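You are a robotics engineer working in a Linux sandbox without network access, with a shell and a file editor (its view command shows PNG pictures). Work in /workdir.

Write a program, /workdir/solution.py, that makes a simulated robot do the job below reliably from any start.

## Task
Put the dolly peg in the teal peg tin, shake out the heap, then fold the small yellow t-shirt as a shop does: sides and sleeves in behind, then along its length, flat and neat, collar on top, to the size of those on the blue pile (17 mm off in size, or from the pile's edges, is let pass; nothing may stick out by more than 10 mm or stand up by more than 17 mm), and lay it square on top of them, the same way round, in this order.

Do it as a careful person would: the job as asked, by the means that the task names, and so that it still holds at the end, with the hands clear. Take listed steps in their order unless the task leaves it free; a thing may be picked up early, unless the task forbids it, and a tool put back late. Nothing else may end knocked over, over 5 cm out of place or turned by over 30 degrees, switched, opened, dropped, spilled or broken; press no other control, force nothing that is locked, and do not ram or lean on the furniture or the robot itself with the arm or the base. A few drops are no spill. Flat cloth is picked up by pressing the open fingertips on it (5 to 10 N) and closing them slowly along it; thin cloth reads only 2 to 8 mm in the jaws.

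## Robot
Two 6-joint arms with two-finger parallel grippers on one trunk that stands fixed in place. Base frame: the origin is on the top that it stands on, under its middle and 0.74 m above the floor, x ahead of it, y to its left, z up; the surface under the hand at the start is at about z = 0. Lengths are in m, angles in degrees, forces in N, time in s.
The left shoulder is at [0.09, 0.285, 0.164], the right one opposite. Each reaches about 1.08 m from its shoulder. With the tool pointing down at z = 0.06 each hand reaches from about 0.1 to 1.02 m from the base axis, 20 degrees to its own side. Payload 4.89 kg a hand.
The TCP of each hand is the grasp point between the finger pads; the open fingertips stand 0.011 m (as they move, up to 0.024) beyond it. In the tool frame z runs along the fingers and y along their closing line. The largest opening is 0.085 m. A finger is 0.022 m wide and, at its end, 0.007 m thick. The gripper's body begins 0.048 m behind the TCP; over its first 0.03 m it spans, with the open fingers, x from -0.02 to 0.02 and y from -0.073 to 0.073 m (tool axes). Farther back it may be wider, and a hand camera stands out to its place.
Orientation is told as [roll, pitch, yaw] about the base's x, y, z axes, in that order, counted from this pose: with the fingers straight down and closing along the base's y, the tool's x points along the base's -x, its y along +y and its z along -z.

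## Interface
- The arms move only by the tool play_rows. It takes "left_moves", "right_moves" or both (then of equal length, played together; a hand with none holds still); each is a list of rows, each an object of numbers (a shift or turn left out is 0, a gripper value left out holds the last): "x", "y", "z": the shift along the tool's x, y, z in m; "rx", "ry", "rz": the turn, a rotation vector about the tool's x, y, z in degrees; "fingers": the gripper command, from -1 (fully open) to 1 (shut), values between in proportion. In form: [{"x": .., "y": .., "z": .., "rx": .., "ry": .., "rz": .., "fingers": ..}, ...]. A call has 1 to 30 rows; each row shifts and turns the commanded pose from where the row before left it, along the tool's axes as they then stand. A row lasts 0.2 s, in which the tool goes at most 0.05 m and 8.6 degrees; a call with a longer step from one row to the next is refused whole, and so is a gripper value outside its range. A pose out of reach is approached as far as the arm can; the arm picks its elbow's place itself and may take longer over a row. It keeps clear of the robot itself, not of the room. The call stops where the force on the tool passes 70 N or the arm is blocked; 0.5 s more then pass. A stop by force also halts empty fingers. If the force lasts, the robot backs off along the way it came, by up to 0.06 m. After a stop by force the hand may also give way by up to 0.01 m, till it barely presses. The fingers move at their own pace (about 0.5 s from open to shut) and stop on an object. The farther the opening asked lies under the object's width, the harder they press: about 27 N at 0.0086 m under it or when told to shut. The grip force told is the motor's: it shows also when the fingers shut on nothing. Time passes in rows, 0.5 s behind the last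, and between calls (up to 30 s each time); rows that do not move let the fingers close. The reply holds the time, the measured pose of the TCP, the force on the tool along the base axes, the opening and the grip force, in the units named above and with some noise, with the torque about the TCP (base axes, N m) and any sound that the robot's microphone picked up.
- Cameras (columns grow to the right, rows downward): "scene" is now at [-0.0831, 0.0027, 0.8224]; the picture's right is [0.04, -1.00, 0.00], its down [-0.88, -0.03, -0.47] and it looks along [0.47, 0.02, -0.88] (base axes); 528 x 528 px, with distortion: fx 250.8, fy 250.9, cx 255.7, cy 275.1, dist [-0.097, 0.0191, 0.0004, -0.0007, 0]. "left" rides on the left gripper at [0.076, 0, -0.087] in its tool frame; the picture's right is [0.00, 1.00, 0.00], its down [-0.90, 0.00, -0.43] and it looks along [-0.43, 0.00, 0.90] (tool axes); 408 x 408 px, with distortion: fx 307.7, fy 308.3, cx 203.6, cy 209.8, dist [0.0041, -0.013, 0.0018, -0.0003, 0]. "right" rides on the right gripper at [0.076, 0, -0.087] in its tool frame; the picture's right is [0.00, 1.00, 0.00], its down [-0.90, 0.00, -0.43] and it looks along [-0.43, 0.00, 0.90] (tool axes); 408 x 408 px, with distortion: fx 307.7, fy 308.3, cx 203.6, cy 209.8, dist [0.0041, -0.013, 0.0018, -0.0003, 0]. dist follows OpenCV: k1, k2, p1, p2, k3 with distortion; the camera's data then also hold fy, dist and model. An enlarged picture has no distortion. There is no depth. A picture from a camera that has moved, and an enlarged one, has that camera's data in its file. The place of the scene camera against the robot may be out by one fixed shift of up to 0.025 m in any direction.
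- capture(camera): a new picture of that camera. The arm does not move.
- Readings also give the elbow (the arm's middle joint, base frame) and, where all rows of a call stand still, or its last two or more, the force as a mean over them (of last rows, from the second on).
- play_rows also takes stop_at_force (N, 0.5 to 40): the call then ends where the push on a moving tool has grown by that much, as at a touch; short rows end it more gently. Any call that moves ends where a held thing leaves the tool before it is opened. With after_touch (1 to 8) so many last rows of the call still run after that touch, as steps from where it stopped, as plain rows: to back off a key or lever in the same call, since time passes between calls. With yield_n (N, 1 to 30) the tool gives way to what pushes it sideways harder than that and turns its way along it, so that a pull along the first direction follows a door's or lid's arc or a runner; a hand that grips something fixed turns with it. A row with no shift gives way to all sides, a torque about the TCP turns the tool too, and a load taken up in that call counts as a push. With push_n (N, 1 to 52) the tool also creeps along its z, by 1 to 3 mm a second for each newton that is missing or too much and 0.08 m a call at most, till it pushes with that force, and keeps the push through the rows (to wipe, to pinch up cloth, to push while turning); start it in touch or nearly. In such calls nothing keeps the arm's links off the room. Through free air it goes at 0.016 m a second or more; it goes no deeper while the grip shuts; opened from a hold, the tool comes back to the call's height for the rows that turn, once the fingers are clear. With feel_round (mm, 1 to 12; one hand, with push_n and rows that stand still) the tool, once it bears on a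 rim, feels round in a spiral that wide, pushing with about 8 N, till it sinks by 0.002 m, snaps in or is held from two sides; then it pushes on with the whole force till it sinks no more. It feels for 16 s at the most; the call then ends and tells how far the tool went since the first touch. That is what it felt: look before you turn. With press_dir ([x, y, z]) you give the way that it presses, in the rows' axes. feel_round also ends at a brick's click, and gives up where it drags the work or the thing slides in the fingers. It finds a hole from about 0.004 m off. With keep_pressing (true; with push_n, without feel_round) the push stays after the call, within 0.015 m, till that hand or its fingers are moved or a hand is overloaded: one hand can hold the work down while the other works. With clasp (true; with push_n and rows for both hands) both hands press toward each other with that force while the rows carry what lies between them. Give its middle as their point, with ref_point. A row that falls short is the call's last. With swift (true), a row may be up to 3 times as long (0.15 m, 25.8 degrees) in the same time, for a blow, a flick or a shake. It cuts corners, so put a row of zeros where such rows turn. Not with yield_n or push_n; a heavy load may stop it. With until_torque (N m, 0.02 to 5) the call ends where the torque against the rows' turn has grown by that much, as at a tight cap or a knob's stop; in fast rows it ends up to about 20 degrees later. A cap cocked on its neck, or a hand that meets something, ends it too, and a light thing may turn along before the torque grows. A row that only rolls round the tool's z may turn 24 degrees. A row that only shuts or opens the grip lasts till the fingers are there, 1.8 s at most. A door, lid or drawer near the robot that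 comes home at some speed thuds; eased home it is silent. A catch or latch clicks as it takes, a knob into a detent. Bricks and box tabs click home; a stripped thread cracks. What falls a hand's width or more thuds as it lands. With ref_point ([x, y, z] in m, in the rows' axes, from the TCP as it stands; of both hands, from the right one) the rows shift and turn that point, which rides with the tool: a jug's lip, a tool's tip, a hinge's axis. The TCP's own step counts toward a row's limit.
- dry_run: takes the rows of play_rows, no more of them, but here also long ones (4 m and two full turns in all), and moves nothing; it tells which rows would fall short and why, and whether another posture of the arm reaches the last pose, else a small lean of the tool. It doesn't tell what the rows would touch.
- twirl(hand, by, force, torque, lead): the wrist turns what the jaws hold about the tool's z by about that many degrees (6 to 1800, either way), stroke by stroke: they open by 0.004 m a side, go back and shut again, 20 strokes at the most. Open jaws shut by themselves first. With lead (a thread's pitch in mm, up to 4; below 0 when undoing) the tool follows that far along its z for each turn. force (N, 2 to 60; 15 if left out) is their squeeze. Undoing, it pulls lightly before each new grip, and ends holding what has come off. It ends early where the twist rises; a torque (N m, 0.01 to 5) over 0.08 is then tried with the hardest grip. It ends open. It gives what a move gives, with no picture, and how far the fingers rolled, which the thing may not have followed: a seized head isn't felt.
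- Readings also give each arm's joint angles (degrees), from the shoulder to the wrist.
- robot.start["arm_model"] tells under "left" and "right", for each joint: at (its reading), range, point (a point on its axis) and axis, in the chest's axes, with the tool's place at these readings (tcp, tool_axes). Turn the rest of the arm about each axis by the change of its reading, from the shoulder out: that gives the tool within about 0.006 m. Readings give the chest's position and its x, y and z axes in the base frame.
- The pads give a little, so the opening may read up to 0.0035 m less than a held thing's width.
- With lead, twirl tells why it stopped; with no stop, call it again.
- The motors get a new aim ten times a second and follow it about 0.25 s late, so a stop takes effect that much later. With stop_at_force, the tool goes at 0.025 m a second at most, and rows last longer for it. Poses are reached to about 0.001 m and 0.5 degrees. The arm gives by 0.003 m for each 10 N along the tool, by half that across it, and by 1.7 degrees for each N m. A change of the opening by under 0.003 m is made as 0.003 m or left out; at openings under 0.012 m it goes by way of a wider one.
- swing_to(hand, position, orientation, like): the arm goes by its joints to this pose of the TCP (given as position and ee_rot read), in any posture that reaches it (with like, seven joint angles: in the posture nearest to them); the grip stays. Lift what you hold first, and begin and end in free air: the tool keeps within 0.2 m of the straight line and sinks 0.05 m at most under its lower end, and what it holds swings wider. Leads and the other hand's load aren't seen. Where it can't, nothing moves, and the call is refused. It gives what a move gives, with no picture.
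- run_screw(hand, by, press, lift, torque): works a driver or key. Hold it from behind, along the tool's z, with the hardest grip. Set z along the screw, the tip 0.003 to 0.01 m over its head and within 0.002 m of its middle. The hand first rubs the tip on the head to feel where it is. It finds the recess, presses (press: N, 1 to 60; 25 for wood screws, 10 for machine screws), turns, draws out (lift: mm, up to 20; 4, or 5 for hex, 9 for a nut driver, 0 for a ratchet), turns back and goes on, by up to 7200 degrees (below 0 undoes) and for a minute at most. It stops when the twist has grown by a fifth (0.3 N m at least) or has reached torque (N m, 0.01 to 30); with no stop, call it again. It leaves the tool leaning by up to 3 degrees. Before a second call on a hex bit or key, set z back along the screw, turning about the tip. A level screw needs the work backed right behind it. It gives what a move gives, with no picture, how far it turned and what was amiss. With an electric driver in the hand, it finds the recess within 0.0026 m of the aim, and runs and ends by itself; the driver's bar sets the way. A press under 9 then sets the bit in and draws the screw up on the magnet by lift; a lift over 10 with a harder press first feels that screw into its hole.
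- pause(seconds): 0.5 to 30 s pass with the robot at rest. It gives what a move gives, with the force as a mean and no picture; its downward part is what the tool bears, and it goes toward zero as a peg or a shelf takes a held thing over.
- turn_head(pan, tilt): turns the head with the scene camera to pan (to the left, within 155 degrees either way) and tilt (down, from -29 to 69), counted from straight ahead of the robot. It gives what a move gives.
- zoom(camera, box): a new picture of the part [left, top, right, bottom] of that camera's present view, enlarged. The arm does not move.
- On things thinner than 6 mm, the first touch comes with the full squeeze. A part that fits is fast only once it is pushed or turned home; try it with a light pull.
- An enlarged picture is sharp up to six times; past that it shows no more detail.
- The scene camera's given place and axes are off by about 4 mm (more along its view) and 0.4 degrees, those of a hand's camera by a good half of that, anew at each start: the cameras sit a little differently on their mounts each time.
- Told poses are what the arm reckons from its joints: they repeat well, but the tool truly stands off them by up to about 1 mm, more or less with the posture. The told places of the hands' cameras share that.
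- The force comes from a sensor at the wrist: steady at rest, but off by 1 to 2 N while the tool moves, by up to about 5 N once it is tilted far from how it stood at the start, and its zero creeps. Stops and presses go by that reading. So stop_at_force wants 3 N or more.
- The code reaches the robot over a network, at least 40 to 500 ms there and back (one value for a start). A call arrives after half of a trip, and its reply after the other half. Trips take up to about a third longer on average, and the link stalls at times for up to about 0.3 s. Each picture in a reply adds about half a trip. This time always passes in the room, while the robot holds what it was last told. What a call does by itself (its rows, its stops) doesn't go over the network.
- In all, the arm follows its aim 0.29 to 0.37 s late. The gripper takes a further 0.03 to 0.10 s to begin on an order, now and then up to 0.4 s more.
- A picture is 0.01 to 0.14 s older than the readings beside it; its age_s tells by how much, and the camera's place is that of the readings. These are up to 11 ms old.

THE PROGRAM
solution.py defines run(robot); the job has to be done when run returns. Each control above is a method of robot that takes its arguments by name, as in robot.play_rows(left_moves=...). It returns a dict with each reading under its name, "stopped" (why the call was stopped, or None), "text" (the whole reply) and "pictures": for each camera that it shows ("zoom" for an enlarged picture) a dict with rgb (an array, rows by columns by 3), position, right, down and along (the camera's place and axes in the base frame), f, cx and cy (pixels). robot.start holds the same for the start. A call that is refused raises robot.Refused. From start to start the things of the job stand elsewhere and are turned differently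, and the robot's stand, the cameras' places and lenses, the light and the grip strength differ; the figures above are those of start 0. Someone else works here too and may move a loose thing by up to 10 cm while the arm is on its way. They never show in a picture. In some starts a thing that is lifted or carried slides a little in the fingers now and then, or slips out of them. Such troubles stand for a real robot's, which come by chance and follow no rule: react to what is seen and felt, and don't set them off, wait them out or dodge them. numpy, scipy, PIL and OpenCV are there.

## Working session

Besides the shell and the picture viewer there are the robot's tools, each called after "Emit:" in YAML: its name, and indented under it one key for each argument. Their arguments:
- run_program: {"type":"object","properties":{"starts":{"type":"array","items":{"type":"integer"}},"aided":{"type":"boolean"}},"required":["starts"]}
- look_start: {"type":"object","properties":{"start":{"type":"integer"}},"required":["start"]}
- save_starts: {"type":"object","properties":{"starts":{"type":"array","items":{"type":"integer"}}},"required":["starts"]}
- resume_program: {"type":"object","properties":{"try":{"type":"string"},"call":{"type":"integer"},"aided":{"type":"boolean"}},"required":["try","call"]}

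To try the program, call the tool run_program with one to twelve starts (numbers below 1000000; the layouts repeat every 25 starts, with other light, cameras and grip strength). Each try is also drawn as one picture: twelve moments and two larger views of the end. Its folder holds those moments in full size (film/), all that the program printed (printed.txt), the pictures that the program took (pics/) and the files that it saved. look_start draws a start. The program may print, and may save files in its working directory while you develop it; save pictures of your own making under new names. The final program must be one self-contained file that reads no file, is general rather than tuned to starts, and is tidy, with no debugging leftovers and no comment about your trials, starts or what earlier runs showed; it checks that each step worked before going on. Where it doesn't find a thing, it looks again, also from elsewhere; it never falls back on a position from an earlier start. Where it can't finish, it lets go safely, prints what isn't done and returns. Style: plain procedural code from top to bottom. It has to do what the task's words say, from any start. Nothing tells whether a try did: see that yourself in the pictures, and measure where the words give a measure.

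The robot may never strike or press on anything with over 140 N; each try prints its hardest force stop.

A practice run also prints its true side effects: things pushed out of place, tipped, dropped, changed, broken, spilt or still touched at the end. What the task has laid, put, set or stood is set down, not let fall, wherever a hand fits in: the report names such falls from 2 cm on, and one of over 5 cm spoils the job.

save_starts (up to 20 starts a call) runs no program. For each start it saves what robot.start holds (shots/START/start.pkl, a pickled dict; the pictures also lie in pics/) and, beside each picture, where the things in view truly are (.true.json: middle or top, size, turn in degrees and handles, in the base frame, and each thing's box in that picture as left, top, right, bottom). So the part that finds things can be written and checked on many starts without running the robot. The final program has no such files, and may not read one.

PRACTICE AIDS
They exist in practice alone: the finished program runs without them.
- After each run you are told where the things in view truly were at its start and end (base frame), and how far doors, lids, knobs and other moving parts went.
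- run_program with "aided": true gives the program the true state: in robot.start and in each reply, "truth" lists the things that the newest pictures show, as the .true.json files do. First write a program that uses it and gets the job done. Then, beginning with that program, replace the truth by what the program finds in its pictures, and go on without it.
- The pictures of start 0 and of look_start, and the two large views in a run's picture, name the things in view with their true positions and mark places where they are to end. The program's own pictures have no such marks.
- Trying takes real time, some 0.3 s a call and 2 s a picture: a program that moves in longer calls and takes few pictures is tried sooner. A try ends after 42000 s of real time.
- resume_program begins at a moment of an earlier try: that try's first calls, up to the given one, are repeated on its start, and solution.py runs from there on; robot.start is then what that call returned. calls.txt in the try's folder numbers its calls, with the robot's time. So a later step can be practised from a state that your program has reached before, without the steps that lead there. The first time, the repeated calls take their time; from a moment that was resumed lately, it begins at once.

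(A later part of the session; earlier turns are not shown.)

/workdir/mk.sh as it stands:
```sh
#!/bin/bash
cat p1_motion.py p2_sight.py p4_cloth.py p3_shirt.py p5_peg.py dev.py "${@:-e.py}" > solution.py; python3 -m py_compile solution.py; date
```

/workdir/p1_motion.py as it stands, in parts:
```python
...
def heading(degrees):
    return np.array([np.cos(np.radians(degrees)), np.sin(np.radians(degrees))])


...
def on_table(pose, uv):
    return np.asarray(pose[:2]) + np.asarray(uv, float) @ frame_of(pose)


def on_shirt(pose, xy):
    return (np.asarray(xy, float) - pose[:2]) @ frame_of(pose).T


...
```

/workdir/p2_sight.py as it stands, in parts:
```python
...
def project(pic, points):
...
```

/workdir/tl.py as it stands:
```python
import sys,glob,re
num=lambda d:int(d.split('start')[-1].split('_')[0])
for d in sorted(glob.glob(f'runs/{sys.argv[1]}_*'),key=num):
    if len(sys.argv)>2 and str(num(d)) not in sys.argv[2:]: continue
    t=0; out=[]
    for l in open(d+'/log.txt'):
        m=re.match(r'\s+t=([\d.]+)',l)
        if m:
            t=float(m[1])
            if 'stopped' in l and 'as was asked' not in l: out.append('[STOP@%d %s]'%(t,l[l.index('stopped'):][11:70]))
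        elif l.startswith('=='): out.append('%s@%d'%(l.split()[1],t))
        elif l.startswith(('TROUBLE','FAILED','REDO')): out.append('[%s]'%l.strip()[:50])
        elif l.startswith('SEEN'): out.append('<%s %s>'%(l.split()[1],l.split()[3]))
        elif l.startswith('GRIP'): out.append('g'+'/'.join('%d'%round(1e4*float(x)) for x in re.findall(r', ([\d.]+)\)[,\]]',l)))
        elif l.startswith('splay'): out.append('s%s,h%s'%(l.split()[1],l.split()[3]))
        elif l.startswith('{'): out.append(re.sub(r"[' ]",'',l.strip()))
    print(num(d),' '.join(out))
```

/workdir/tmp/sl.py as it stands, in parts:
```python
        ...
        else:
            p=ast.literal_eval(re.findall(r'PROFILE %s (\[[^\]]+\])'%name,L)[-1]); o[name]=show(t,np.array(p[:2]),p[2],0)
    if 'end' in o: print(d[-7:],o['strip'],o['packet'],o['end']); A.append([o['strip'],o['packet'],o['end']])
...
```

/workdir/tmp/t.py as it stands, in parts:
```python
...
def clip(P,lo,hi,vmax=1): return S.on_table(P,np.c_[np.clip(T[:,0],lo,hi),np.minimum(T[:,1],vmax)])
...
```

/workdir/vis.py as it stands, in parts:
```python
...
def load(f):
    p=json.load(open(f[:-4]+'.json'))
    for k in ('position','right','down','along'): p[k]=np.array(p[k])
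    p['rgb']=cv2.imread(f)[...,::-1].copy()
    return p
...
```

```bash
cd /workdir && python3 tl.py 029; echo; tail -12 runs/029_start2/log.txt | cut -c1-600; tail -5 runs/029_start2/calls.txt | cut -c1-1500; cat runs/029_start2/printed.txt
```

```text
1 {more:0.016,early:0.012,cap:330} hoist@32 spread@67 g61 g44 spread@120 g36/40 spread@148 [TROUBLE the hands cannot reach all the way with th] spread@150 g36/36 spread@179 [TROUBLE the hands cannot reach all the way with th] spread@181 g44/32 spread@215 g44/36 spread@243 [TROUBLE the hands cannot reach all the way with th] spread@245 g32/36 spread@279 g29 g36 [FAILED late]
2 {more:0.026,early:0.012,cap:330} hoist@27 spread@60 g44 g39 spread@109 g32 g53 open@157 g32/48 open@183 g39/39 <open 0.70> first@215 g44/39 <once 0.85> second@244 s0,h0 g23/28 <strip 0.89> hem@264 s6,h0 g55/44 pile@298 <packet 0.93> s3,h10 g71/80 [FAILED the controller broke the call off; the robo]
3 {more:0.026,early:0.012,cap:330} hoist@26 spread@55 g36 g39 spread@104 g47/36 open@136 g31/39 open@165 g36/36 <open 0.70> first@195 g44/39 <once 0.83> second@224 s0,h0 g23/23 <strip 0.86> hem@244 s6,h0 g57/44 pile@282 <packet 0.95> s3,h10 g75/68 <end 0.74> <enda 0.70> <endb 0.70> <endc 0.48> done@372
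4 {more:0.016,early:0.022,cap:330} hoist@26 spread@55 g40 g32 open@105 g32/40 open@134 g29/32 <open 0.64> first@162 g40/44 <once 0.85> second@191 s0,h0 g23/23 <strip 0.88> hem@210 s6,h0 g44/48 pile@243 <packet 0.93> [FAILED the hands cannot reach all the way to the p] hoist@248 g44 spread@282 g23 g29 [FAILED late]
5 {more:0.016,early:0.022,cap:330} hoist@25 spread@57 g59 g40 spread@104 g36 g40 open@149 g33/33 open@179 g33/36 <open 0.70> first@213 g40/36 <once 0.81> second@241 s0,h0 g20/23 <strip 0.84> hem@260 s6,h0 g43/53 pile@293 <packet 0.90> s3,h18 g76/83 <end 0.63> <endc 0.47> <endb 0.46> <enda 0.46> done@379 pile@424
6 {more:0.026,early:0.022,cap:330} [TROUBLE the peg is not in the fingers] hoist@29 spread@60 g52 g41 open@111 g37/33 open@149 g33/37 <open 0.71> first@177 g41/37 <once 0.88> second@205 s0,h0 g22/22 <strip 0.87> hem@223 s6,h0 g44/59 pile@259 <packet 0.91> s3,h10 g78/70 <end 0.75> <enda 0.71> <endb 0.72> <endc 0.49> done@343
7 {more:0.026,early:0.022,cap:330} hoist@27 spread@61 g43 g27 open@117 g35/39 open@157 g31/39 <open 0.71> first@192 g43/39 <once 0.85> second@222 s0,h0 g20/23 <strip 0.91> hem@243 s6,h0 g43/43 pile@284 <packet 0.95> s3,h10 g47/97 <end 0.76> <endb 0.78> <endb 0.76> <endc 0.51> done@385
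8 {more:0.016,early:0.012,cap:330} hoist@26 spread@58 g44 g40 spread@106 g48 g35 open@154 g40/40 open@181 g33/33 <open 0.68> first@210 g35/44 <once 0.86> second@239 s0,h0 g24/33 <strip 0.84> hem@258 s6,h0 g59/55 pile@296 <packet 0.93> s3,h18 g68/77 <end 0.65> <endc 0.47> <endb 0.45> [FAILED a pose was out of reach]
9 {more:0.016,early:0.022,cap:330} hoist@31 spread@65 g38 g32 open@123 g32/35 spread@162 g38/32 open@191 g32/32 open@228 g38/35 <open 0.61> first@268 g38/38 <once 0.83> second@297 s0,h0 g24/35 <strip 0.83> hem@318 s6,h0 g49/49 pile@354 <packet 0.90> s3,h10 g66/73 <end 0.67> <enda 0.68> <endb 0.75> <endc 0.45> done@448
10 {more:0.026,early:0.012,cap:330} [TROUBLE the peg is not in the fingers] hoist@36 spread@64 g44 g37 open@113 [TROUBLE the hands cannot reach all the way with th] spread@116 g48/53 open@143 g32/48 open@177 g32/32 <open 0.73> first@208 g39/37 <once 0.83> second@237 s0,h0 g28/23 <strip 0.88> hem@257 s6,h0 g32/53 pile@296 <packet 0.94> s3,h18 g53/69 <end 0.75> <endb 0.75> <endb 0.75> <endc 0.47> done@380
11 {more:0.026,early:0.022,cap:330} hoist@27 spread@59 g45 g39 open@106 g24/39 open@140 g33/36 <open 0.69> first@168 g39/39 <once 0.87> second@197 s0,h0 g27/24 <strip 0.88> hem@216 s6,h0 g48/48 pile@253 <packet 0.92> s3,h10 g69/75 <end 0.74> <endc 0.46> <endb 0.47> <enda 0.47> done@340
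12 {more:0.016,early:0.012,cap:330} hoist@24 spread@56 g48 g44 spread@103 g60 g60 spread@153 g32 g44 open@199 g32/32 open@224 g36/32 <open 0.69> first@257 g40/40 <once 0.85> second@285 s0,h0 g28/24 <strip 0.86> hem@304 s6,h0 g44/52 pile@340 <packet 0.92> s3,h10 g72/72 <end 0.71> <enda 0.73> <endb 0.74> <endc 0.49> done@433

across [-0.076  0.075] level 0.064 length 0.229
   clear [np.float64(0.049), np.float64(0.158)]
   dry: every row is in reach
splay 3 heel 10
  t=310.4 l [0.3838, 0.1966, 0.0358] [10, -13, -144] w=0.0545 F=[-1.4, 0.5, -0.4] r [0.2634, 0.0982, 0.0321] [-10, 7, 37] w=0.0545 F=[1.2, 0.0, 0.2] 
  t=313.6 l [0.4039, 0.1707, 0.0295] [10, -13, -144] w=0.0080 F=[-1.0, 0.4, 8.1] r [0.28, 0.0772, 0.0321] [-10, 6, 37] w=0.0085 F=[0.9, 1.3, 9.4] 
  t=314.6 l [0.4027, 0.1752, 0.0335] [10, -13, -144] w=0.0071 F=[-1.7, -0.9, 0.2] r [0.279, 0.0769, 0.0342] [-10, 6, 37] w=0.0080 F=[1.9, 1.0, 4.8] 
GRIP 0 0.0045 [('left', np.float64(0.054), 0.0071), ('right', np.float64(0.054), 0.008)]
  t=318.5 l [0.3379, -0.1206, 0.2981] [0, -13, -93] w=0.0064 F=[-1.4, -0.2, -1.0] r [0.3233, -0.2774, 0.2965] [0, 7, 87] w=0.0069 F=[0.6, 1.0, -0.2] 
   TRUTH {'centre': [0.334, -0.203, 0.197], 'corners': [[0.315, -0.293, 0.179], [0.346, -0.293, 0.133], [0.38, -0.117, 0.139], [0.338, -0.103, 0.276]], 'top_z': 0.296, 'own_corners': [[0.333, -0.164, 0.292], [0.337, -0.237, 0.271], [0.325, -0.163, 0.23], [0.329, -0.242, 0.215]], 'lies_open': 0.08, 'neck': [0.313, -0.196, 0.28]}
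FAILED the controller broke the call off; the robot may have moved
1798460750.5850873
134 310.4 s play_rows
135 313.6 s play_rows
136 314.6 s play_rows
137 318.5 s play_rows
138 318.6 s zoom
FAILED the controller broke the call off; the robot may have moved
```

```bash
cd /workdir && grep -v "^  t=\|TRUTH" runs/029_start1/log.txt | cut -c1-260 | sed -n 8,120p
```

```text
   dry: right hand would fall short: row 5 (row 5: the arm would meet the robot's body; short by 0.038 m and 0.0 degrees; no clear posture reaches the last pose from here)
   dry: right hand would fall short: row 4, 5 (row 4: the arm would meet the robot's body; short by 0.018 m and 15.0 degrees; no clear posture reaches the last pose from here)
   dry: right hand would fall short: row 5 (row 5: the arm would meet the robot's body; short by 0.026 m and 0.0 degrees; no clear posture reaches the last pose from here; it doe
   dry: right hand would fall short: row 4, 5 (row 4: the arm would meet the robot's body; short by 0.042 m and 36.0 degrees; no clear posture reaches the last pose from here)
   dry: right hand would fall short: row 2 (row 2: the arm would meet the robot's body; short by 0.031 m and 0.0 degrees; no clear posture reaches the last pose from here; it doe
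   dry: right hand would fall short: row 2 (row 2: the arm would meet the robot's body; short by 0.017 m and 0.0 degrees; no clear posture reaches the last pose from here; it doe
   dry: right hand would fall short: row 2 (row 2: the arm would meet the robot's body; short by 0.039 m and 0.0 degrees; no clear posture reaches the last pose from here)
   dry: every row is in reach
   dry: every row is in reach
PLAN 22 0.02 [0.043, -0.088, 0.009, 15.295, -25.368, 12.177, 0.036] [0.015, -0.213, 0.009, 99.849, 3.763, -21.676, 0.0]
hover (array([ 0.02365558, -0.09194675,  0.008     ]), 11.768290519714355) (array([ 0.02318435, -0.09175067,  0.008     ]), 11.88866901397705)
slide -0.005 [ 1.4000e-02 -2.1300e-01  9.9849e+01]
   tin [ 1.9000e-02 -2.3200e-01  9.9708e+01] 0.91
== hoist
HEAP [0.164 0.209]
MOUNT [ 0.0002 -0.0015]
FIT [0.567, -0.29, 327.338] score 0.26 area 0.0409 0 {'neck': 0.41, 'hem': 0.0, 'shoulder': 0.0, 'sleeve': 0.0, 'flank': 0.0}
KEEP 7 fit
== spread
GRIP 0 0.0012 [('right', np.float64(0.04), 0.0061)]
KEEP 9 trail
places [(np.float64(0.018), [0.27, 0.08, 148.0]), (np.float64(0.016), [0.28, 0.1, 142.0]), (np.float64(0.014), [0.27, 0.06, 154.0]), (np.float64(0.012), [0.28, 0.12, 135.0])]
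   clear [np.float64(0.15), np.float64(0.273)]
   dry: every row is in reach
GRIP 0 0.0012 [('left', np.float64(0.04), 0.0044)]
FIT [0.574, -0.288, 293.303] score 0.39 area 0.0903 0 {'neck': 0.12, 'hem': 0.81, 'shoulder': 0.0, 'sleeve': 0.0, 'flank': 0.01}
KEEP 11 fit
== spread
places [(np.float64(0.018), [0.27, 0.08, 148.0]), (np.float64(0.016), [0.28, 0.1, 142.0]), (np.float64(0.014), [0.28, 0.06, 154.0]), (np.float64(0.012), [0.28, 0.12, 135.0])]
   clear [np.float64(0.05), np.float64(0.246)]
   dry: every row is in reach
GRIP 0 0.0012 [('left', np.float64(0.04), 0.0036), ('right', np.float64(0.04), 0.004)]
FIT [0.638, -0.153, 310.627] score 0.38 area 0.1034 0 {'neck': 0.23, 'hem': 0.46, 'shoulder': 0.0, 'sleeve': 0.0, 'flank': 0.06}
KEEP 14 fit
== spread
places [(np.float64(0.018), [0.28, 0.07, 148.0]), (np.float64(0.016), [0.28, 0.1, 142.0]), (np.float64(0.014), [0.28, 0.05, 154.0]), (np.float64(0.012), [0.28, 0.12, 135.0])]
   clear [np.float64(-0.033), np.float64(0.248)]
   clear [np.float64(-0.033), np.float64(0.246)]
   clear [np.float64(-0.033), np.float64(0.248)]
   clear [np.float64(-0.033), np.float64(0.203)]
TROUBLE the hands cannot reach all the way with the shirt
FIT [0.638, -0.153, 310.591] score 0.38 area 0.1034 0 {'neck': 0.23, 'hem': 0.45, 'shoulder': 0.0, 'sleeve': 0.0, 'flank': 0.06}
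KEEP 16 fit
== spread
places [(np.float64(0.018), [0.28, 0.07, 148.0]), (np.float64(0.016), [0.28, 0.1, 142.0]), (np.float64(0.014), [0.26, 0.06, 154.0]), (np.float64(0.012), [0.28, 0.12, 135.0])]
   clear [np.float64(0.148), np.float64(0.283)]
   dry: every row is in reach
GRIP 0 0.0012 [('left', np.float64(0.04), 0.0036), ('right', np.float64(0.04), 0.0036)]
FIT [0.649, -0.159, 312.895] score 0.46 area 0.1074 0 {'neck': 0.46, 'hem': 0.67, 'shoulder': 0.0, 'sleeve': 0.0, 'flank': 0.04}
KEEP 19 fit
== spread
places [(np.float64(0.018), [0.28, 0.07, 148.0]), (np.float64(0.016), [0.28, 0.1, 142.0]), (np.float64(0.014), [0.27, 0.06, 154.0]), (np.float64(0.012), [0.28, 0.12, 135.0])]
   clear [np.float64(-0.017), np.float64(0.25)]
   clear [np.float64(-0.017), np.float64(0.246)]
   clear [np.float64(-0.017), np.float64(0.25)]
   clear [np.float64(-0.017), np.float64(0.203)]
TROUBLE the hands cannot reach all the way with the shirt
FIT [0.648, -0.159, 312.866] score 0.45 area 0.1074 0 {'neck': 0.46, 'hem': 0.66, 'shoulder': 0.0, 'sleeve': 0.0, 'flank': 0.04}
KEEP 21 fit
== spread
places [(np.float64(0.018), [0.28, 0.07, 148.0]), (np.float64(0.016), [0.28, 0.1, 142.0]), (np.float64(0.014), [0.27, 0.06, 154.0]), (np.float64(0.012), [0.28, 0.12, 135.0])]
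   clear [np.float64(0.148), np.float64(0.283)]
   dry: every row is in reach
GRIP 0 0.0012 [('left', np.float64(0.04), 0.0044), ('right', np.float64(0.04), 0.0032)]
FIT [0.613, -0.217, 305.697] score 0.38 area 0.0937 0 {'neck': 0.17, 'hem': 0.91, 'shoulder': 0.0, 'sleeve': 0.0, 'flank': 0.08}
KEEP 24 fit
== spread
places [(np.float64(0.018), [0.28, 0.07, 148.0]), (np.float64(0.016), [0.28, 0.1, 142.0]), (np.float64(0.014), [0.27, 0.06, 154.0]), (np.float64(0.012), [0.28, 0.12, 135.0])]
   clear [np.float64(0.008), np.float64(0.283)]
   dry: every row is in reach
GRIP 0 0.0012 [('left', np.float64(0.04), 0.0044), ('right', np.float64(0.04), 0.0036)]
FIT [0.654, -0.157, 313.548] score 0.50 area 0.1062 0 {'neck': 0.57, 'hem': 0.88, 'shoulder': 0.0, 'sleeve': 0.0, 'flank': 0.03}
KEEP 27 fit
== spread
places [(np.float64(0.018), [0.28, 0.07, 148.0]), (np.float64(0.016), [0.28, 0.1, 142.0]), (np.float64(0.014), [0.26, 0.06, 154.0]), (np.float64(0.012), [0.28, 0.12, 135.0])]
   clear [np.float64(-0.02), np.float64(0.248)]
   clear [np.float64(-0.02), np.float64(0.246)]
   clear [np.float64(-0.02), np.float64(0.248)]
   clear [np.float64(-0.02), np.float64(0.203)]
TROUBLE the hands cannot reach all the way with the shirt
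FIT [0.654, -0.157, 313.543] score 0.50 area 0.1062 0 {'neck': 0.57, 'hem': 0.88, 'shoulder': 0.0, 'sleeve': 0.0, 'flank': 0.03}
KEEP 29 fit
== spread
places [(np.float64(0.018), [0.28, 0.07, 148.0]), (np.float64(0.016), [0.28, 0.1, 142.0]), (np.float64(0.014), [0.27, 0.06, 154.0]), (np.float64(0.012), [0.28, 0.12, 135.0])]
   clear [np.float64(0.148), np.float64(0.283)]
   dry: every row is in reach
GRIP 0 0.0012 [('left', np.float64(0.04), 0.0032), ('right', np.float64(0.04), 0.0036)]
FIT [0.596, -0.218, 302.495] score 0.39 area 0.0952 0 {'neck': 0.14, 'hem': 0.73, 'shoulder': 0.0, 'sleeve': 0.0, 'flank': 0.08}
KEEP 32 fit
== spread
GRIP 0 0.0012 [('right', np.float64(0.04), 0.0029)]
KEEP 34 trail
places [(np.float64(0.018), [0.27, 0.08, 148.0]), (np.float64(0.016), [0.28, 0.1, 142.0]), (np.float64(0.014), [0.28, 0.06, 154.0]), (np.float64(0.012), [0.28, 0.12, 135.0])]
   clear [np.float64(0.03), np.float64(0.272)]
   dry: every row is in reach
GRIP 0 0.0012 [('left', np.float64(0.04), 0.0036)]
FIT [0.454, 0.213, 97.88] score 0.61 area 0.0967 1 {'neck': 0.67, 'hem': 0.15, 'shoulder': 0.89, 'sleeve': 0.94, 'flank': 0.96}
KEEP 36 fit
SEAM 3.68
FAILED late
1798460605.5466647
```

```bash
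cd /workdir && python3 vm.py 029 'fit|trail' 0.95 1
```

```text
(1520, 1748, 3)
```

View /workdir/tmp/a.png

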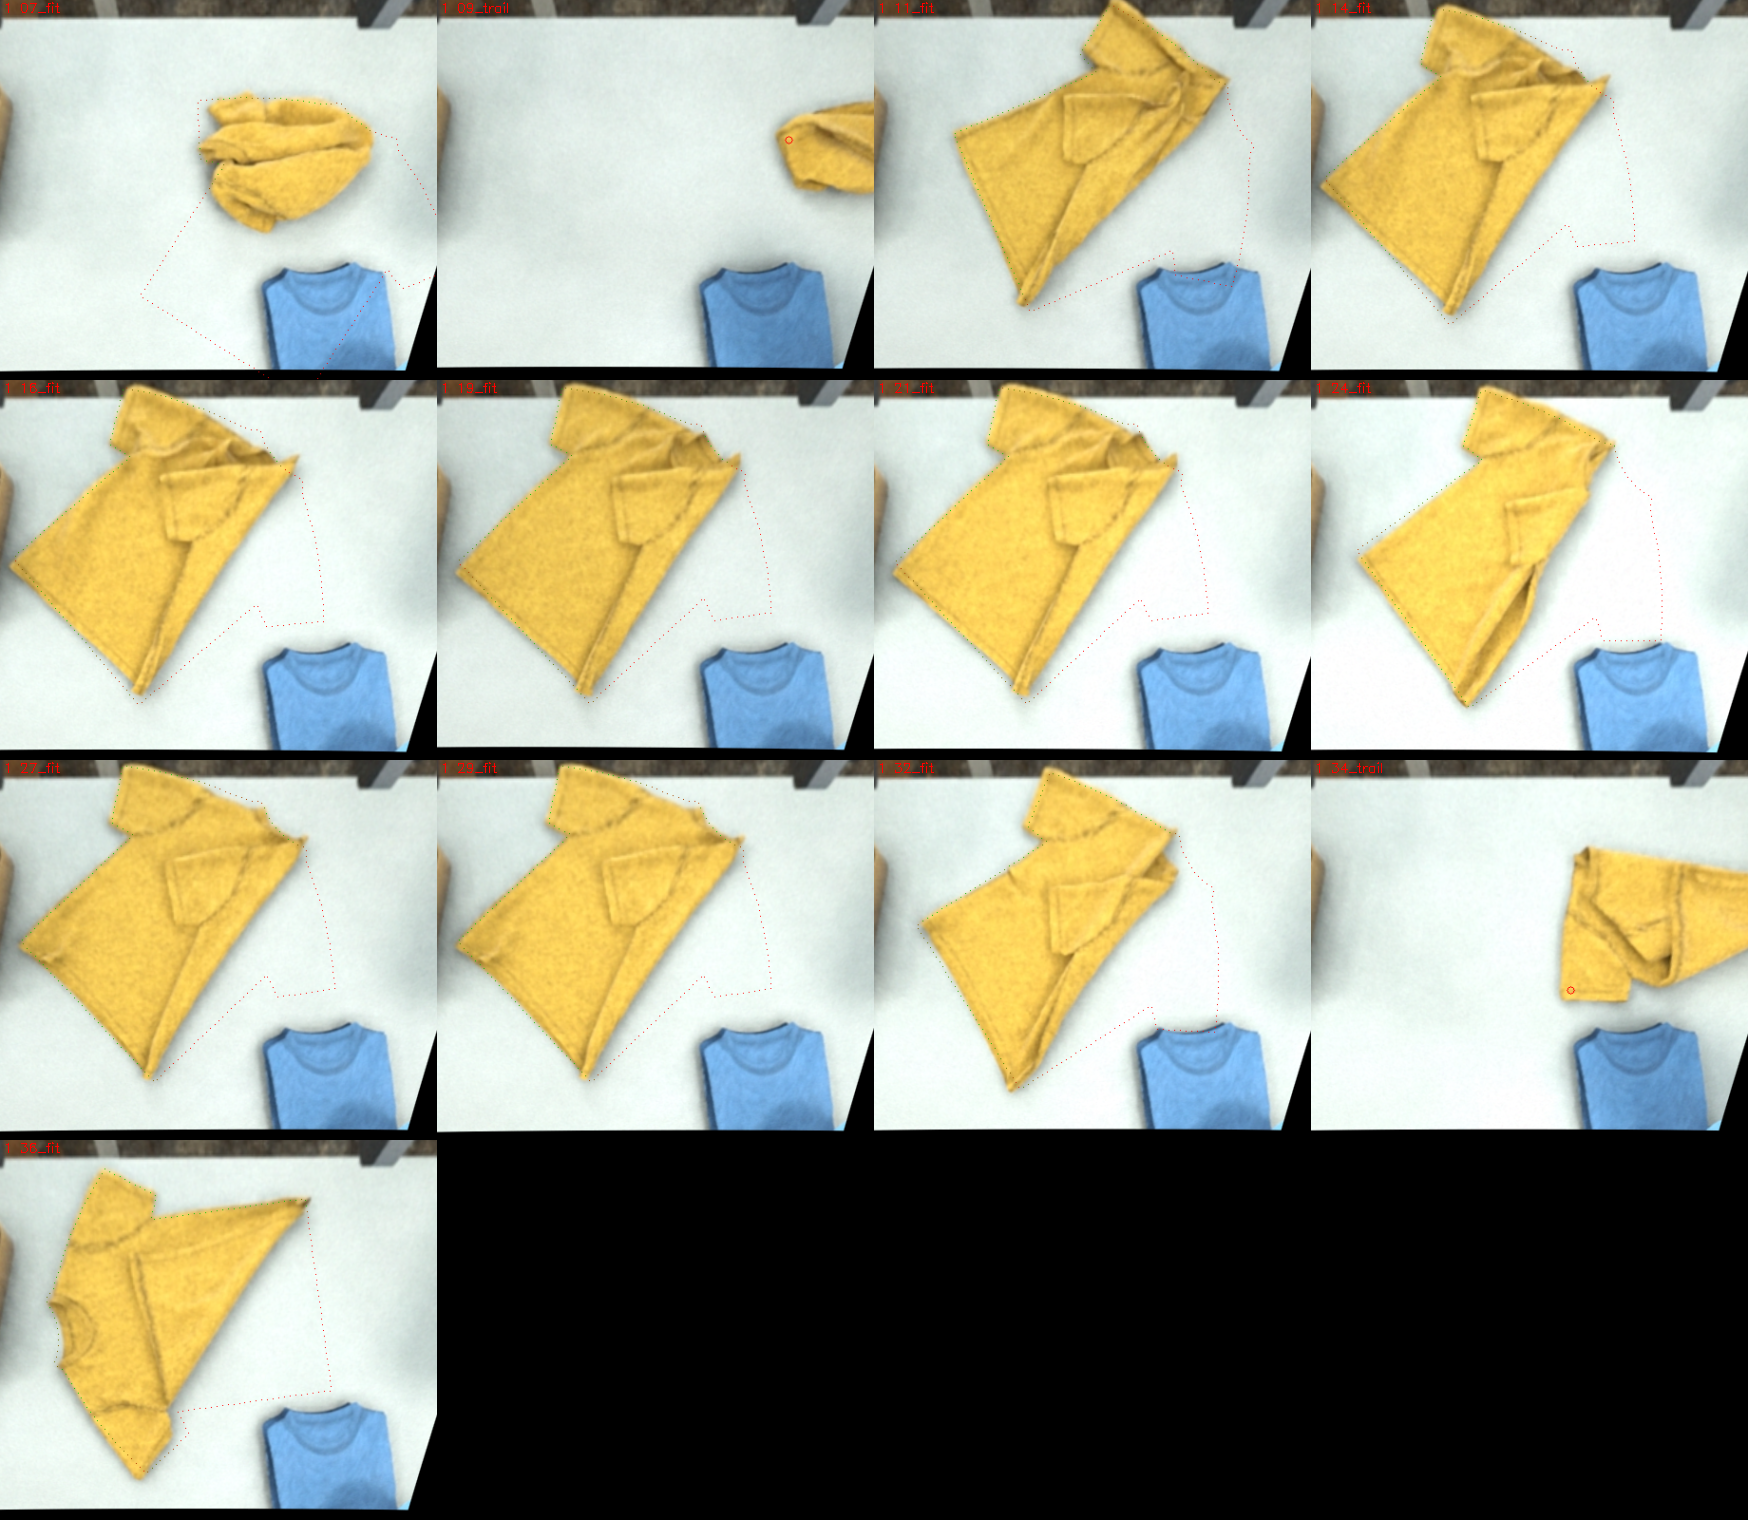

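```bash
cd /workdir && cat > tmp/cmp.py <<'E'
import sys,os,glob,pickle,re,ast; os.chdir('/workdir')
src=''.join(open(f).read() for f in ('p1_motion.py','p2_sight.py','p4_cloth.py','p3_shirt.py'))
exec(src)
def H(a): return heading(a)
def flat(pic,pose,z,s=0.0005,v1=0.26):
    uv=np.stack(np.mgrid[-0.03:v1:s,-0.12:0.12:s][::-1],-1)
    px=project(pic,np.dstack([on_table(pose,uv),np.full(uv.shape[:2],z)]))
    im=cv2.remap(np.ascontiguousarray(pic['rgb'][...,::-1]),px[...,0],px[...,1],cv2.INTER_CUBIC)
    g=im[...,1:].mean(2); m=np.median(g[150:350,150:330]); im=np.clip((im-0.55*m)*330/m*1.2,0,255).astype('u1')
    for v in np.arange(0,v1,0.02): cv2.line(im,(0,int((v+0.03)/s)),(12 if round(v*50)%5 else 30,int((v+0.03)/s)),(0,0,255),1)
    return im
ims=[]
for a in sys.argv[1:]:
    d,name=a.split(':'); d='runs/'+d
    f=sorted(glob.glob(d+'/d*_%s.pkl'%name))[-1]; D=pickle.load(open(f,'rb')); T=D['truth']; L=open(d+'/log.txt').read()
    if 'end' in name:
        b=max([t for t in T if 'blue' in t['name']],key=lambda t:t['centre'][2]); c=b['yaw']+90; pose=np.r_[np.array(b['centre'][:2])+0.1145*H(c),c]; z=0.06
    else:
        pose=np.array(ast.literal_eval(re.findall(r'PROFILE %s (\[[^\]]+\])'%name,L)[-1])); z=0.004 if name=='open' else 0.014
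    im=flat(D['pic'],pose,z); t=[t for t in T if 'yellow' in t['name']][0]
    for p,c in [(t['neck'],(255,0,0))]+[(p,(0,0,255)) for p in t['own_corners']]+[(p,(0,160,0)) for p in t['corners']]:
        u,v=on_shirt(pose,p[:2]); q=(int((u+0.12)/0.0005),int((v+0.03)/0.0005)); cv2.circle(im,q,4,c,-1); cv2.putText(im,'%d'%(1000*(p[2]-0.042*('end' in name))),(q[0]+5,q[1]),0,0.45,c,1)
    cv2.putText(im,a,(40,14),0,0.5,(0,0,255),1); ims.append(im)
while len(ims)%4 and len(ims)>4: ims.append(ims[0]*0)
cv2.imwrite('tmp/a.png',np.vstack([np.hstack(ims[i:i+4]) for i in range(0,len(ims),4)]))
E
python3 tmp/cmp.py 029_start11:open 029_start11:packet 029_start11:end 029_start7:end 029_start6:open 029_start6:packet 029_start6:end 029_start6:endb; grep -A45 "^across" runs/029_start4/log.txt | grep -v "^  t=" | cut -c1-220 | head -36
```

```text
across [-0.074  0.076] level 0.059 length 0.231
   clear [np.float64(-0.009), np.float64(0.119)]
   clear [np.float64(-0.012), np.float64(0.113)]
   clear [np.float64(-0.014), np.float64(0.118)]
   clear [np.float64(-0.014), np.float64(0.109)]
   clear [np.float64(-0.015), np.float64(0.113)]
   clear [np.float64(-0.015), np.float64(0.118)]
   clear [np.float64(-0.015), np.float64(0.105)]
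   clear [np.float64(-0.015), np.float64(0.109)]
   clear [np.float64(-0.015), np.float64(0.113)]
FAILED the hands cannot reach all the way to the pile
== hoist
   TRUTH {'centre': [0.399, 0.115, 0.011], 'corners': [[0.263, 0.176, 0.004], [0.37, -0.016, 0.021], [0.526, 0.081, 0.02], [0.422, 0.255, 0.007]], 'top_z': 0.033, 'own_corners': [[0.378, 0.21, 0.012], [0.319, 0.174, 0.01
HEAP [0.381 0.125]
GRIP 0 0.0012 [('left', np.float64(0.04), 0.0044)]
   TRUTH {'centre': [0.512, -0.18, 0.018], 'corners': [[0.415, -0.045, 0.002], [0.446, -0.292, 0.02], [0.616, -0.196, 0.019], [0.476, -0.013, 0.005]], 'top_z': 0.067, 'own_corners': [[0.498, -0.12, 0.045], [0.469, -0.23,
FIT [0.547, -0.046, 51.28] score 0.26 area 0.0463 0 {'neck': 0.64, 'hem': 0.0, 'shoulder': 0.97, 'sleeve': 0.02, 'flank': 0.03}
KEEP 36 fit
== spread
GRIP 0 0.0012 [('right', np.float64(0.04), 0.0023)]
   TRUTH {'centre': [0.52, -0.351, 0.018], 'corners': [[0.422, -0.473, 0.003], [0.545, -0.563, 0.044], [0.562, -0.137, 0.004], [0.502, -0.121, 0.015]], 'top_z': 0.07, 'own_corners': [[0.49, -0.257, 0.007], [0.526, -0.105
KEEP 38 trail
places [(np.float64(0.019), [0.28, 0.09, 148.0]), (np.float64(0.017), [0.28, 0.12, 142.0]), (np.float64(0.015), [0.28, 0.07, 154.0]), (np.float64(0.012), [0.28, 0.15, 135.0])]
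   clear [np.float64(0.166), np.float64(0.287)]
   dry: every row is in reach
```

View /workdir/tmp/a.png

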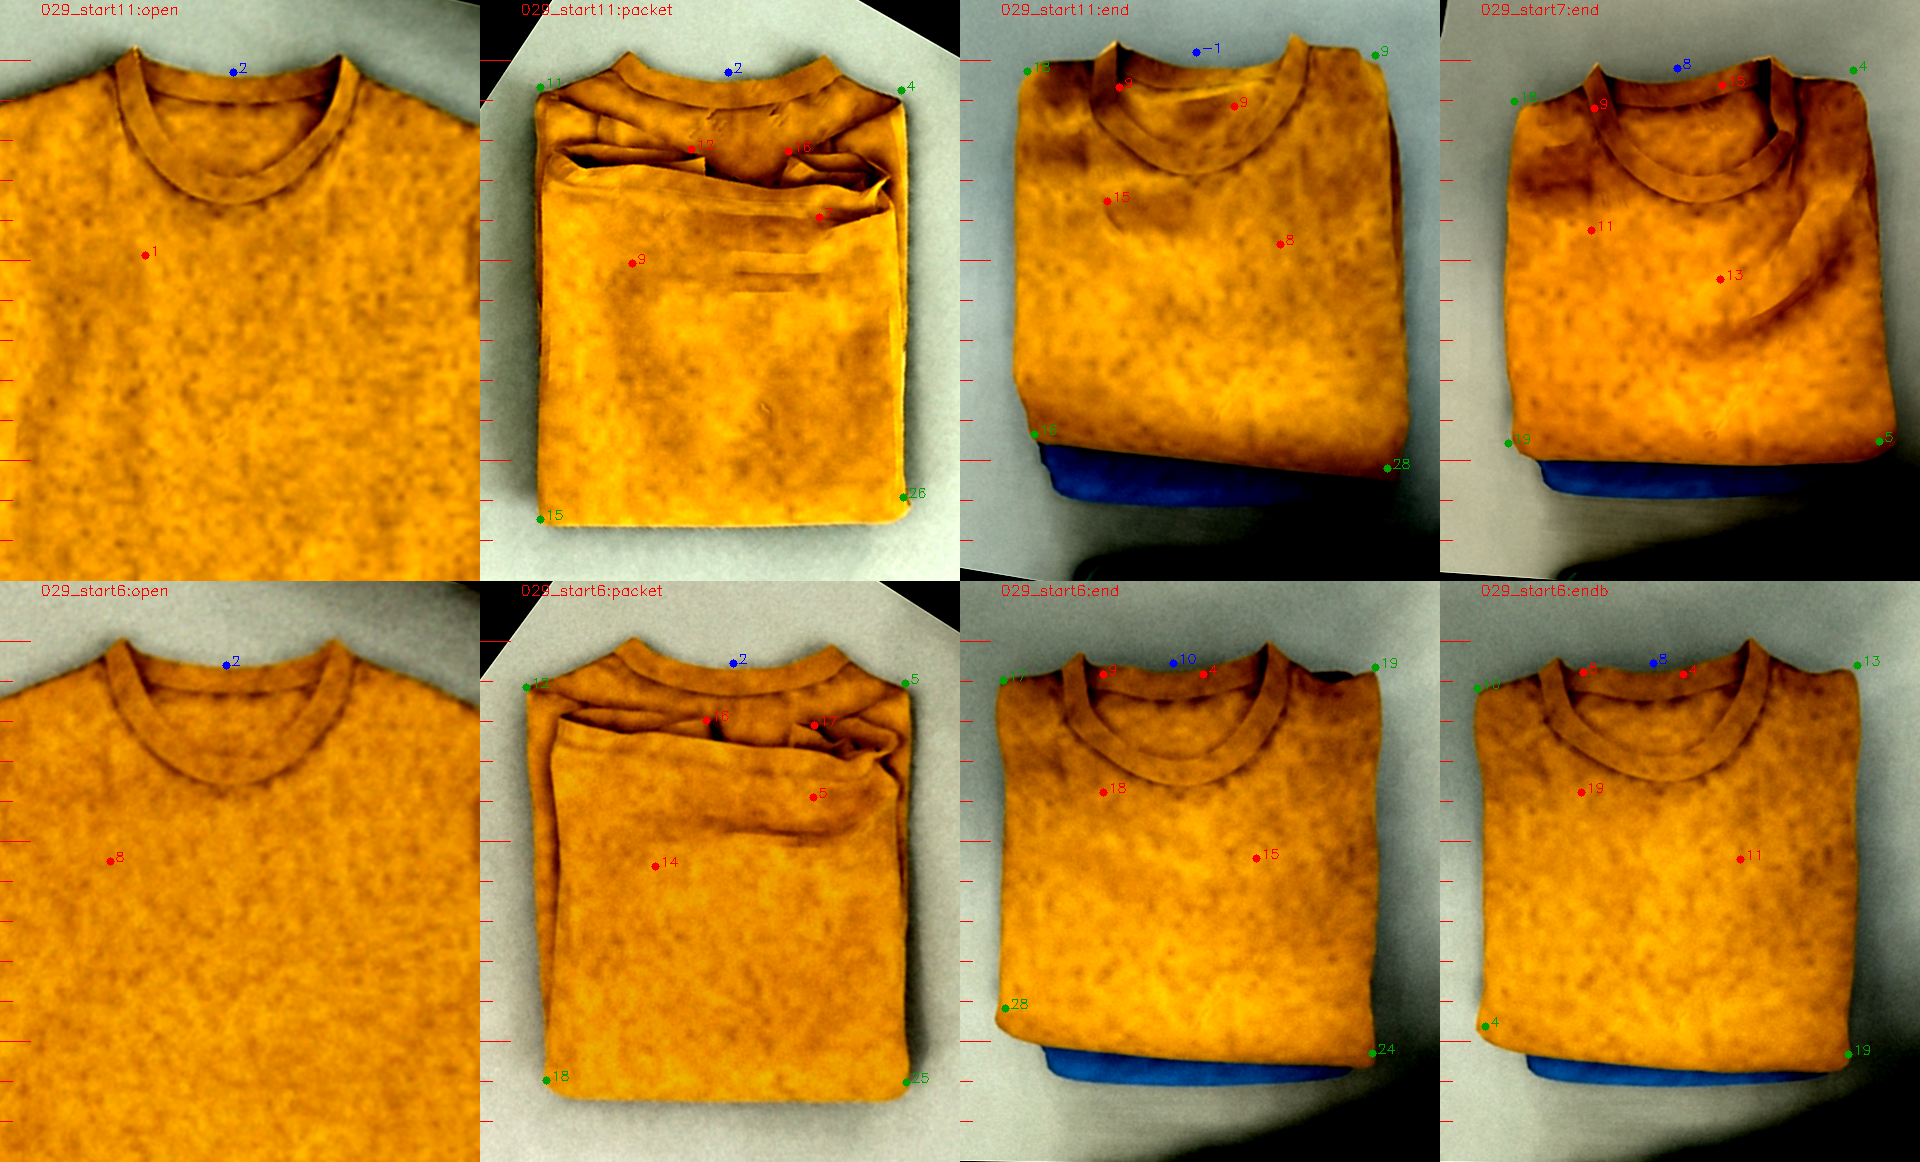

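```bash
cd /workdir && grep -A3 "== first" runs/029_start4/log.txt | cut -c1-400; grep "SEEN\|PROFILE" runs/029_start4/log.txt | cut -c1-100; for s in 11 6; do grep "SEEN\|PROFILE\|== \|MOUNT\|PILE\|^spots" runs/029_start$s/log.txt | cut -c1-200 | sed -n 5,24p; grep -n "" runs/029_start$s/calls.txt | sed -n 88,125p | awk '{printf "%s|", $0}'; echo; done
```

```text
== first -1
places [(np.float64(0.023), [0.33, 0.2, 125.0]), (np.float64(0.02), [0.29, 0.18, 135.0]), (np.float64(0.017), [0.37, 0.22, 115.0]), (np.float64(0.007), [0.23, 0.18, 145.0]), (np.float64(0.007), [0.43, 0.23, 105.0]), (np.float64(-0.003), [0.21, 0.2, 155.0])]
   clear [np.float64(0.03), np.float64(0.093)]
   dry: every row is in reach
SEEN open score 0.64 misfit 0.106 off [ 0. -0.] -0.1
PROFILE open [0.412, 0.201, 109.629] lo [-133. -187. -235. -217. -192. -149. -149. -150. -152. -158.
SEEN once score 0.85 misfit 0.018 off [-0.005 -0.007] -0.4
PROFILE once [0.324, 0.203, 124.577] lo [-154. -210. -241. -215. -156. -154. -152. -149. -148. -145.
SEEN strip score 0.88 misfit 0.012 off [0.014 0.004] -1.4
PROFILE strip [0.338, 0.208, 123.175] lo [-91. -93. -94. -94. -94. -92. -91. -91. -90. -89.] hi [93.
SEEN packet score 0.93 misfit 0.009 off [ 0.004 -0.02 ] -2.3
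PROFILE packet [0.33, 0.226, 120.88] lo [-93. -94. -95. -94. -92.  nan  nan  nan  nan  nan] hi [93. 
== open
SEEN open score 0.69 misfit 0.104 off [-0. -0.] -0.1
PROFILE open [0.392, 0.243, 110.955] lo [-137. -137. -138. -141. -144. -145. -146. -147. -148. -151.] hi [139. 194. 240. 215. 190. 150. 148. 147. 149. 149.] v -4.0 437.0
== first 1
SEEN once score 0.87 misfit 0.013 off [ 0.002 -0.002] 1.0
PROFILE once [0.328, 0.198, 126.049] lo [-97. -94. -92. -92. -92. -92. -94. -94. -94. -93.] hi [149. 200. 240. 217. 153. 150. 146. 144. 143. 142.] v -3.0 439.0
== second
spots [[0.24, 0.118], [0.141, 0.419]] goals [[-0.062, 0.118], [0.014, 0.419]]
SEEN strip score 0.88 misfit 0.011 off [-0.01   0.002] 0.7
PROFILE strip [0.321, 0.191, 126.744] lo [-94. -93. -92. -91. -90. -90. -90. -90. -89. -89.] hi [92. 92. 92. 91. 86. 92. 92. 91. 90. 86.] v -4.0 439.0
== hem
spots [[-0.069, 0.43], [0.067, 0.437]] goals [[-0.068, 0.032], [0.067, 0.032]]
PILE [ 0.3358 -0.1901  9.6581] [-0.0027  0.002   0.1704] 0.8090806298574374 0.8147496774269413
== pile [ 0.3344 -0.1891  9.7433] [{'name': 'folded blue t-shirt', 'centre': [0.223, -0.207, 0.031], 'size': [0.189, 0.229, 0.021], 'yaw': -80.0, 'tilt': 0, 'foot_top_z': [0.021, 0.042]}, {'name': 'fo
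SEEN packet score 0.92 misfit 0.006 off [ 0.004 -0.011] -3.0
PROFILE packet [0.317, 0.202, 123.746] lo [-91. -92. -91. -90. -91.  nan  nan  nan  nan  nan] hi [91. 92. 92. 91. 90. nan nan nan nan nan] v -3.0 232.0
SEEN end score 0.74 misfit 0.025 off [-0.002 -0.019] 2.3
PROFILE end [0.334, -0.189, 9.743] lo [-94. -94. -94. -94.  -9.  nan  nan  nan  nan  nan] hi [ 97.  99. 101. 102.  99.  nan  nan  nan  nan  nan] v -14.0 208.0
SEEN endc score 0.46 misfit 0.129 off [ 0.004 -0.07 ] -3.6
PROFILE endc [0.334, -0.189, 9.743] lo [-43.  nan  nan  nan  nan  nan  nan  nan  nan  nan] hi [92. nan nan nan nan nan nan nan nan nan] v -64.0 67.0
88:88 185.9 s play_rows|89:89 186.0 s zoom|90:90 190.8 s play_rows|91:91 193.2 s play_rows|92:92 197.5 s play_rows|93:93 197.6 s capture|94:94 197.8 s zoom|95:95 198.1 s dry_run|96:96 202.6 s play_rows|97:97 205.3 s play_rows|98:98 206.2 s play_rows|99:99 206.3 s zoom|100:100 209.9 s play_rows|101:101 212.4 s play_rows|102:102 216.7 s play_rows|103:103 216.8 s capture|104:104 217.0 s zoom|105:105 217.3 s dry_run|106:106 222.2 s play_rows|107:107 229.5 s play_rows|108:108 230.6 s play_rows|109:109 230.7 s zoom|110:110 234.7 s play_rows|111:111 237.1 s play_rows|112:112 241.8 s play_rows|113:113 241.9 s capture|114:114 247.7 s play_rows|115:115 247.8 s capture|116:116 247.9 s zoom|117:117 253.8 s play_rows|118:118 253.9 s capture|119:119 254.1 s zoom|120:120 257.1 s play_rows|121:121 257.2 s capture|122:122 257.5 s zoom|123:123 259.4 s play_rows|124:124 259.5 s capture|125:125 259.7 s zoom|
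== open
SEEN open score 0.71 misfit 0.099 off [ 0.001 -0.001] -0.1
PROFILE open [0.396, 0.229, 110.047] lo [-143. -144. -144. -142. -145. -146. -147. -149. -151. -153.] hi [134. 196. 240. 216. 193. 152. 152. 150. 148. 148.] v 1.0 441.0
== first 1
SEEN once score 0.88 misfit 0.012 off [ 0.006 -0.004] -0.1
PROFILE once [0.33, 0.202, 124.879] lo [-100.  -94.  -92.  -91.  -92.  -91.  -89.  -88.  -89.  -93.] hi [145. 200. 239. 215. 148. 145. 147. 149. 148. 145.] v -1.0 440.0
== second
spots [[0.239, 0.124], [0.144, 0.423]] goals [[-0.062, 0.124], [0.022, 0.423]]
SEEN strip score 0.87 misfit 0.012 off [-0.023  0.001] 2.6
PROFILE strip [0.311, 0.188, 127.48] lo [-96. -94. -91. -91. -89. -89. -87. -85. -85. -88.] hi [93. 92. 92. 91. 92. 93. 92. 91. 92. 87.] v -3.0 440.0
== hem
spots [[-0.068, 0.429], [0.068, 0.439]] goals [[-0.069, 0.032], [0.067, 0.032]]
PILE [ 0.3341 -0.2042  0.8075] [-0.0022  0.0037  0.3133] 0.7784729595914431 0.7734252059927297
== pile [ 0.333  -0.2024  0.9642] [{'name': 'folded blue t-shirt', 'centre': [0.221, -0.206, 0.031], 'size': [0.189, 0.229, 0.021], 'yaw': -89.0, 'tilt': 0, 'foot_top_z': [0.021, 0.042]}, {'name': 'fo
SEEN packet score 0.91 misfit 0.010 off [ 0.    -0.005] -1.0
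PROFILE packet [0.308, 0.192, 126.495] lo [-96. -94. -93. -90. -87.  nan  nan  nan  nan  nan] hi [94. 92. 92. 91. 92. nan nan nan nan nan] v -0.0 229.0
SEEN end score 0.75 misfit 0.029 off [-0.005 -0.006] 0.3
PROFILE end [0.333, -0.202, 0.964] lo [-100.  -96.  -98.  -99.  -89.   nan   nan   nan   nan   nan] hi [91. 89. 90. 88. 88. nan nan nan nan nan] v -1.0 210.0
SEEN enda score 0.71 misfit 0.024 off [-0.006 -0.009] 0.5
PROFILE enda [0.333, -0.202, 0.964] lo [-101.  -96.  -96.  -97.  -93.   nan   nan   nan   nan   nan] hi [91. 89. 90. 89. 85. nan nan nan nan nan] v -2.0 213.0
88:88 190.3 s play_rows|89:89 191.2 s play_rows|90:90 194.0 s play_rows|91:91 194.0 s zoom|92:92 198.7 s play_rows|93:93 201.0 s play_rows|94:94 205.2 s play_rows|95:95 205.3 s capture|96:96 205.4 s zoom|97:97 205.7 s dry_run|98:98 210.1 s play_rows|99:99 212.6 s play_rows|100:100 213.4 s play_rows|101:101 213.5 s zoom|102:102 217.0 s play_rows|103:103 219.3 s play_rows|104:104 223.5 s play_rows|105:105 223.6 s capture|106:106 223.7 s zoom|107:107 223.9 s dry_run|108:108 228.7 s play_rows|109:109 236.0 s play_rows|110:110 237.2 s play_rows|111:111 237.3 s zoom|112:112 241.2 s play_rows|113:113 243.5 s play_rows|114:114 248.2 s play_rows|115:115 248.2 s capture|116:116 253.9 s play_rows|117:117 254.0 s capture|118:118 254.1 s zoom|119:119 259.8 s play_rows|120:120 259.9 s capture|121:121 260.0 s zoom|122:122 262.9 s play_rows|123:123 263.0 s capture|124:124 263.1 s zoom|125:125 264.9 s play_rows|
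```

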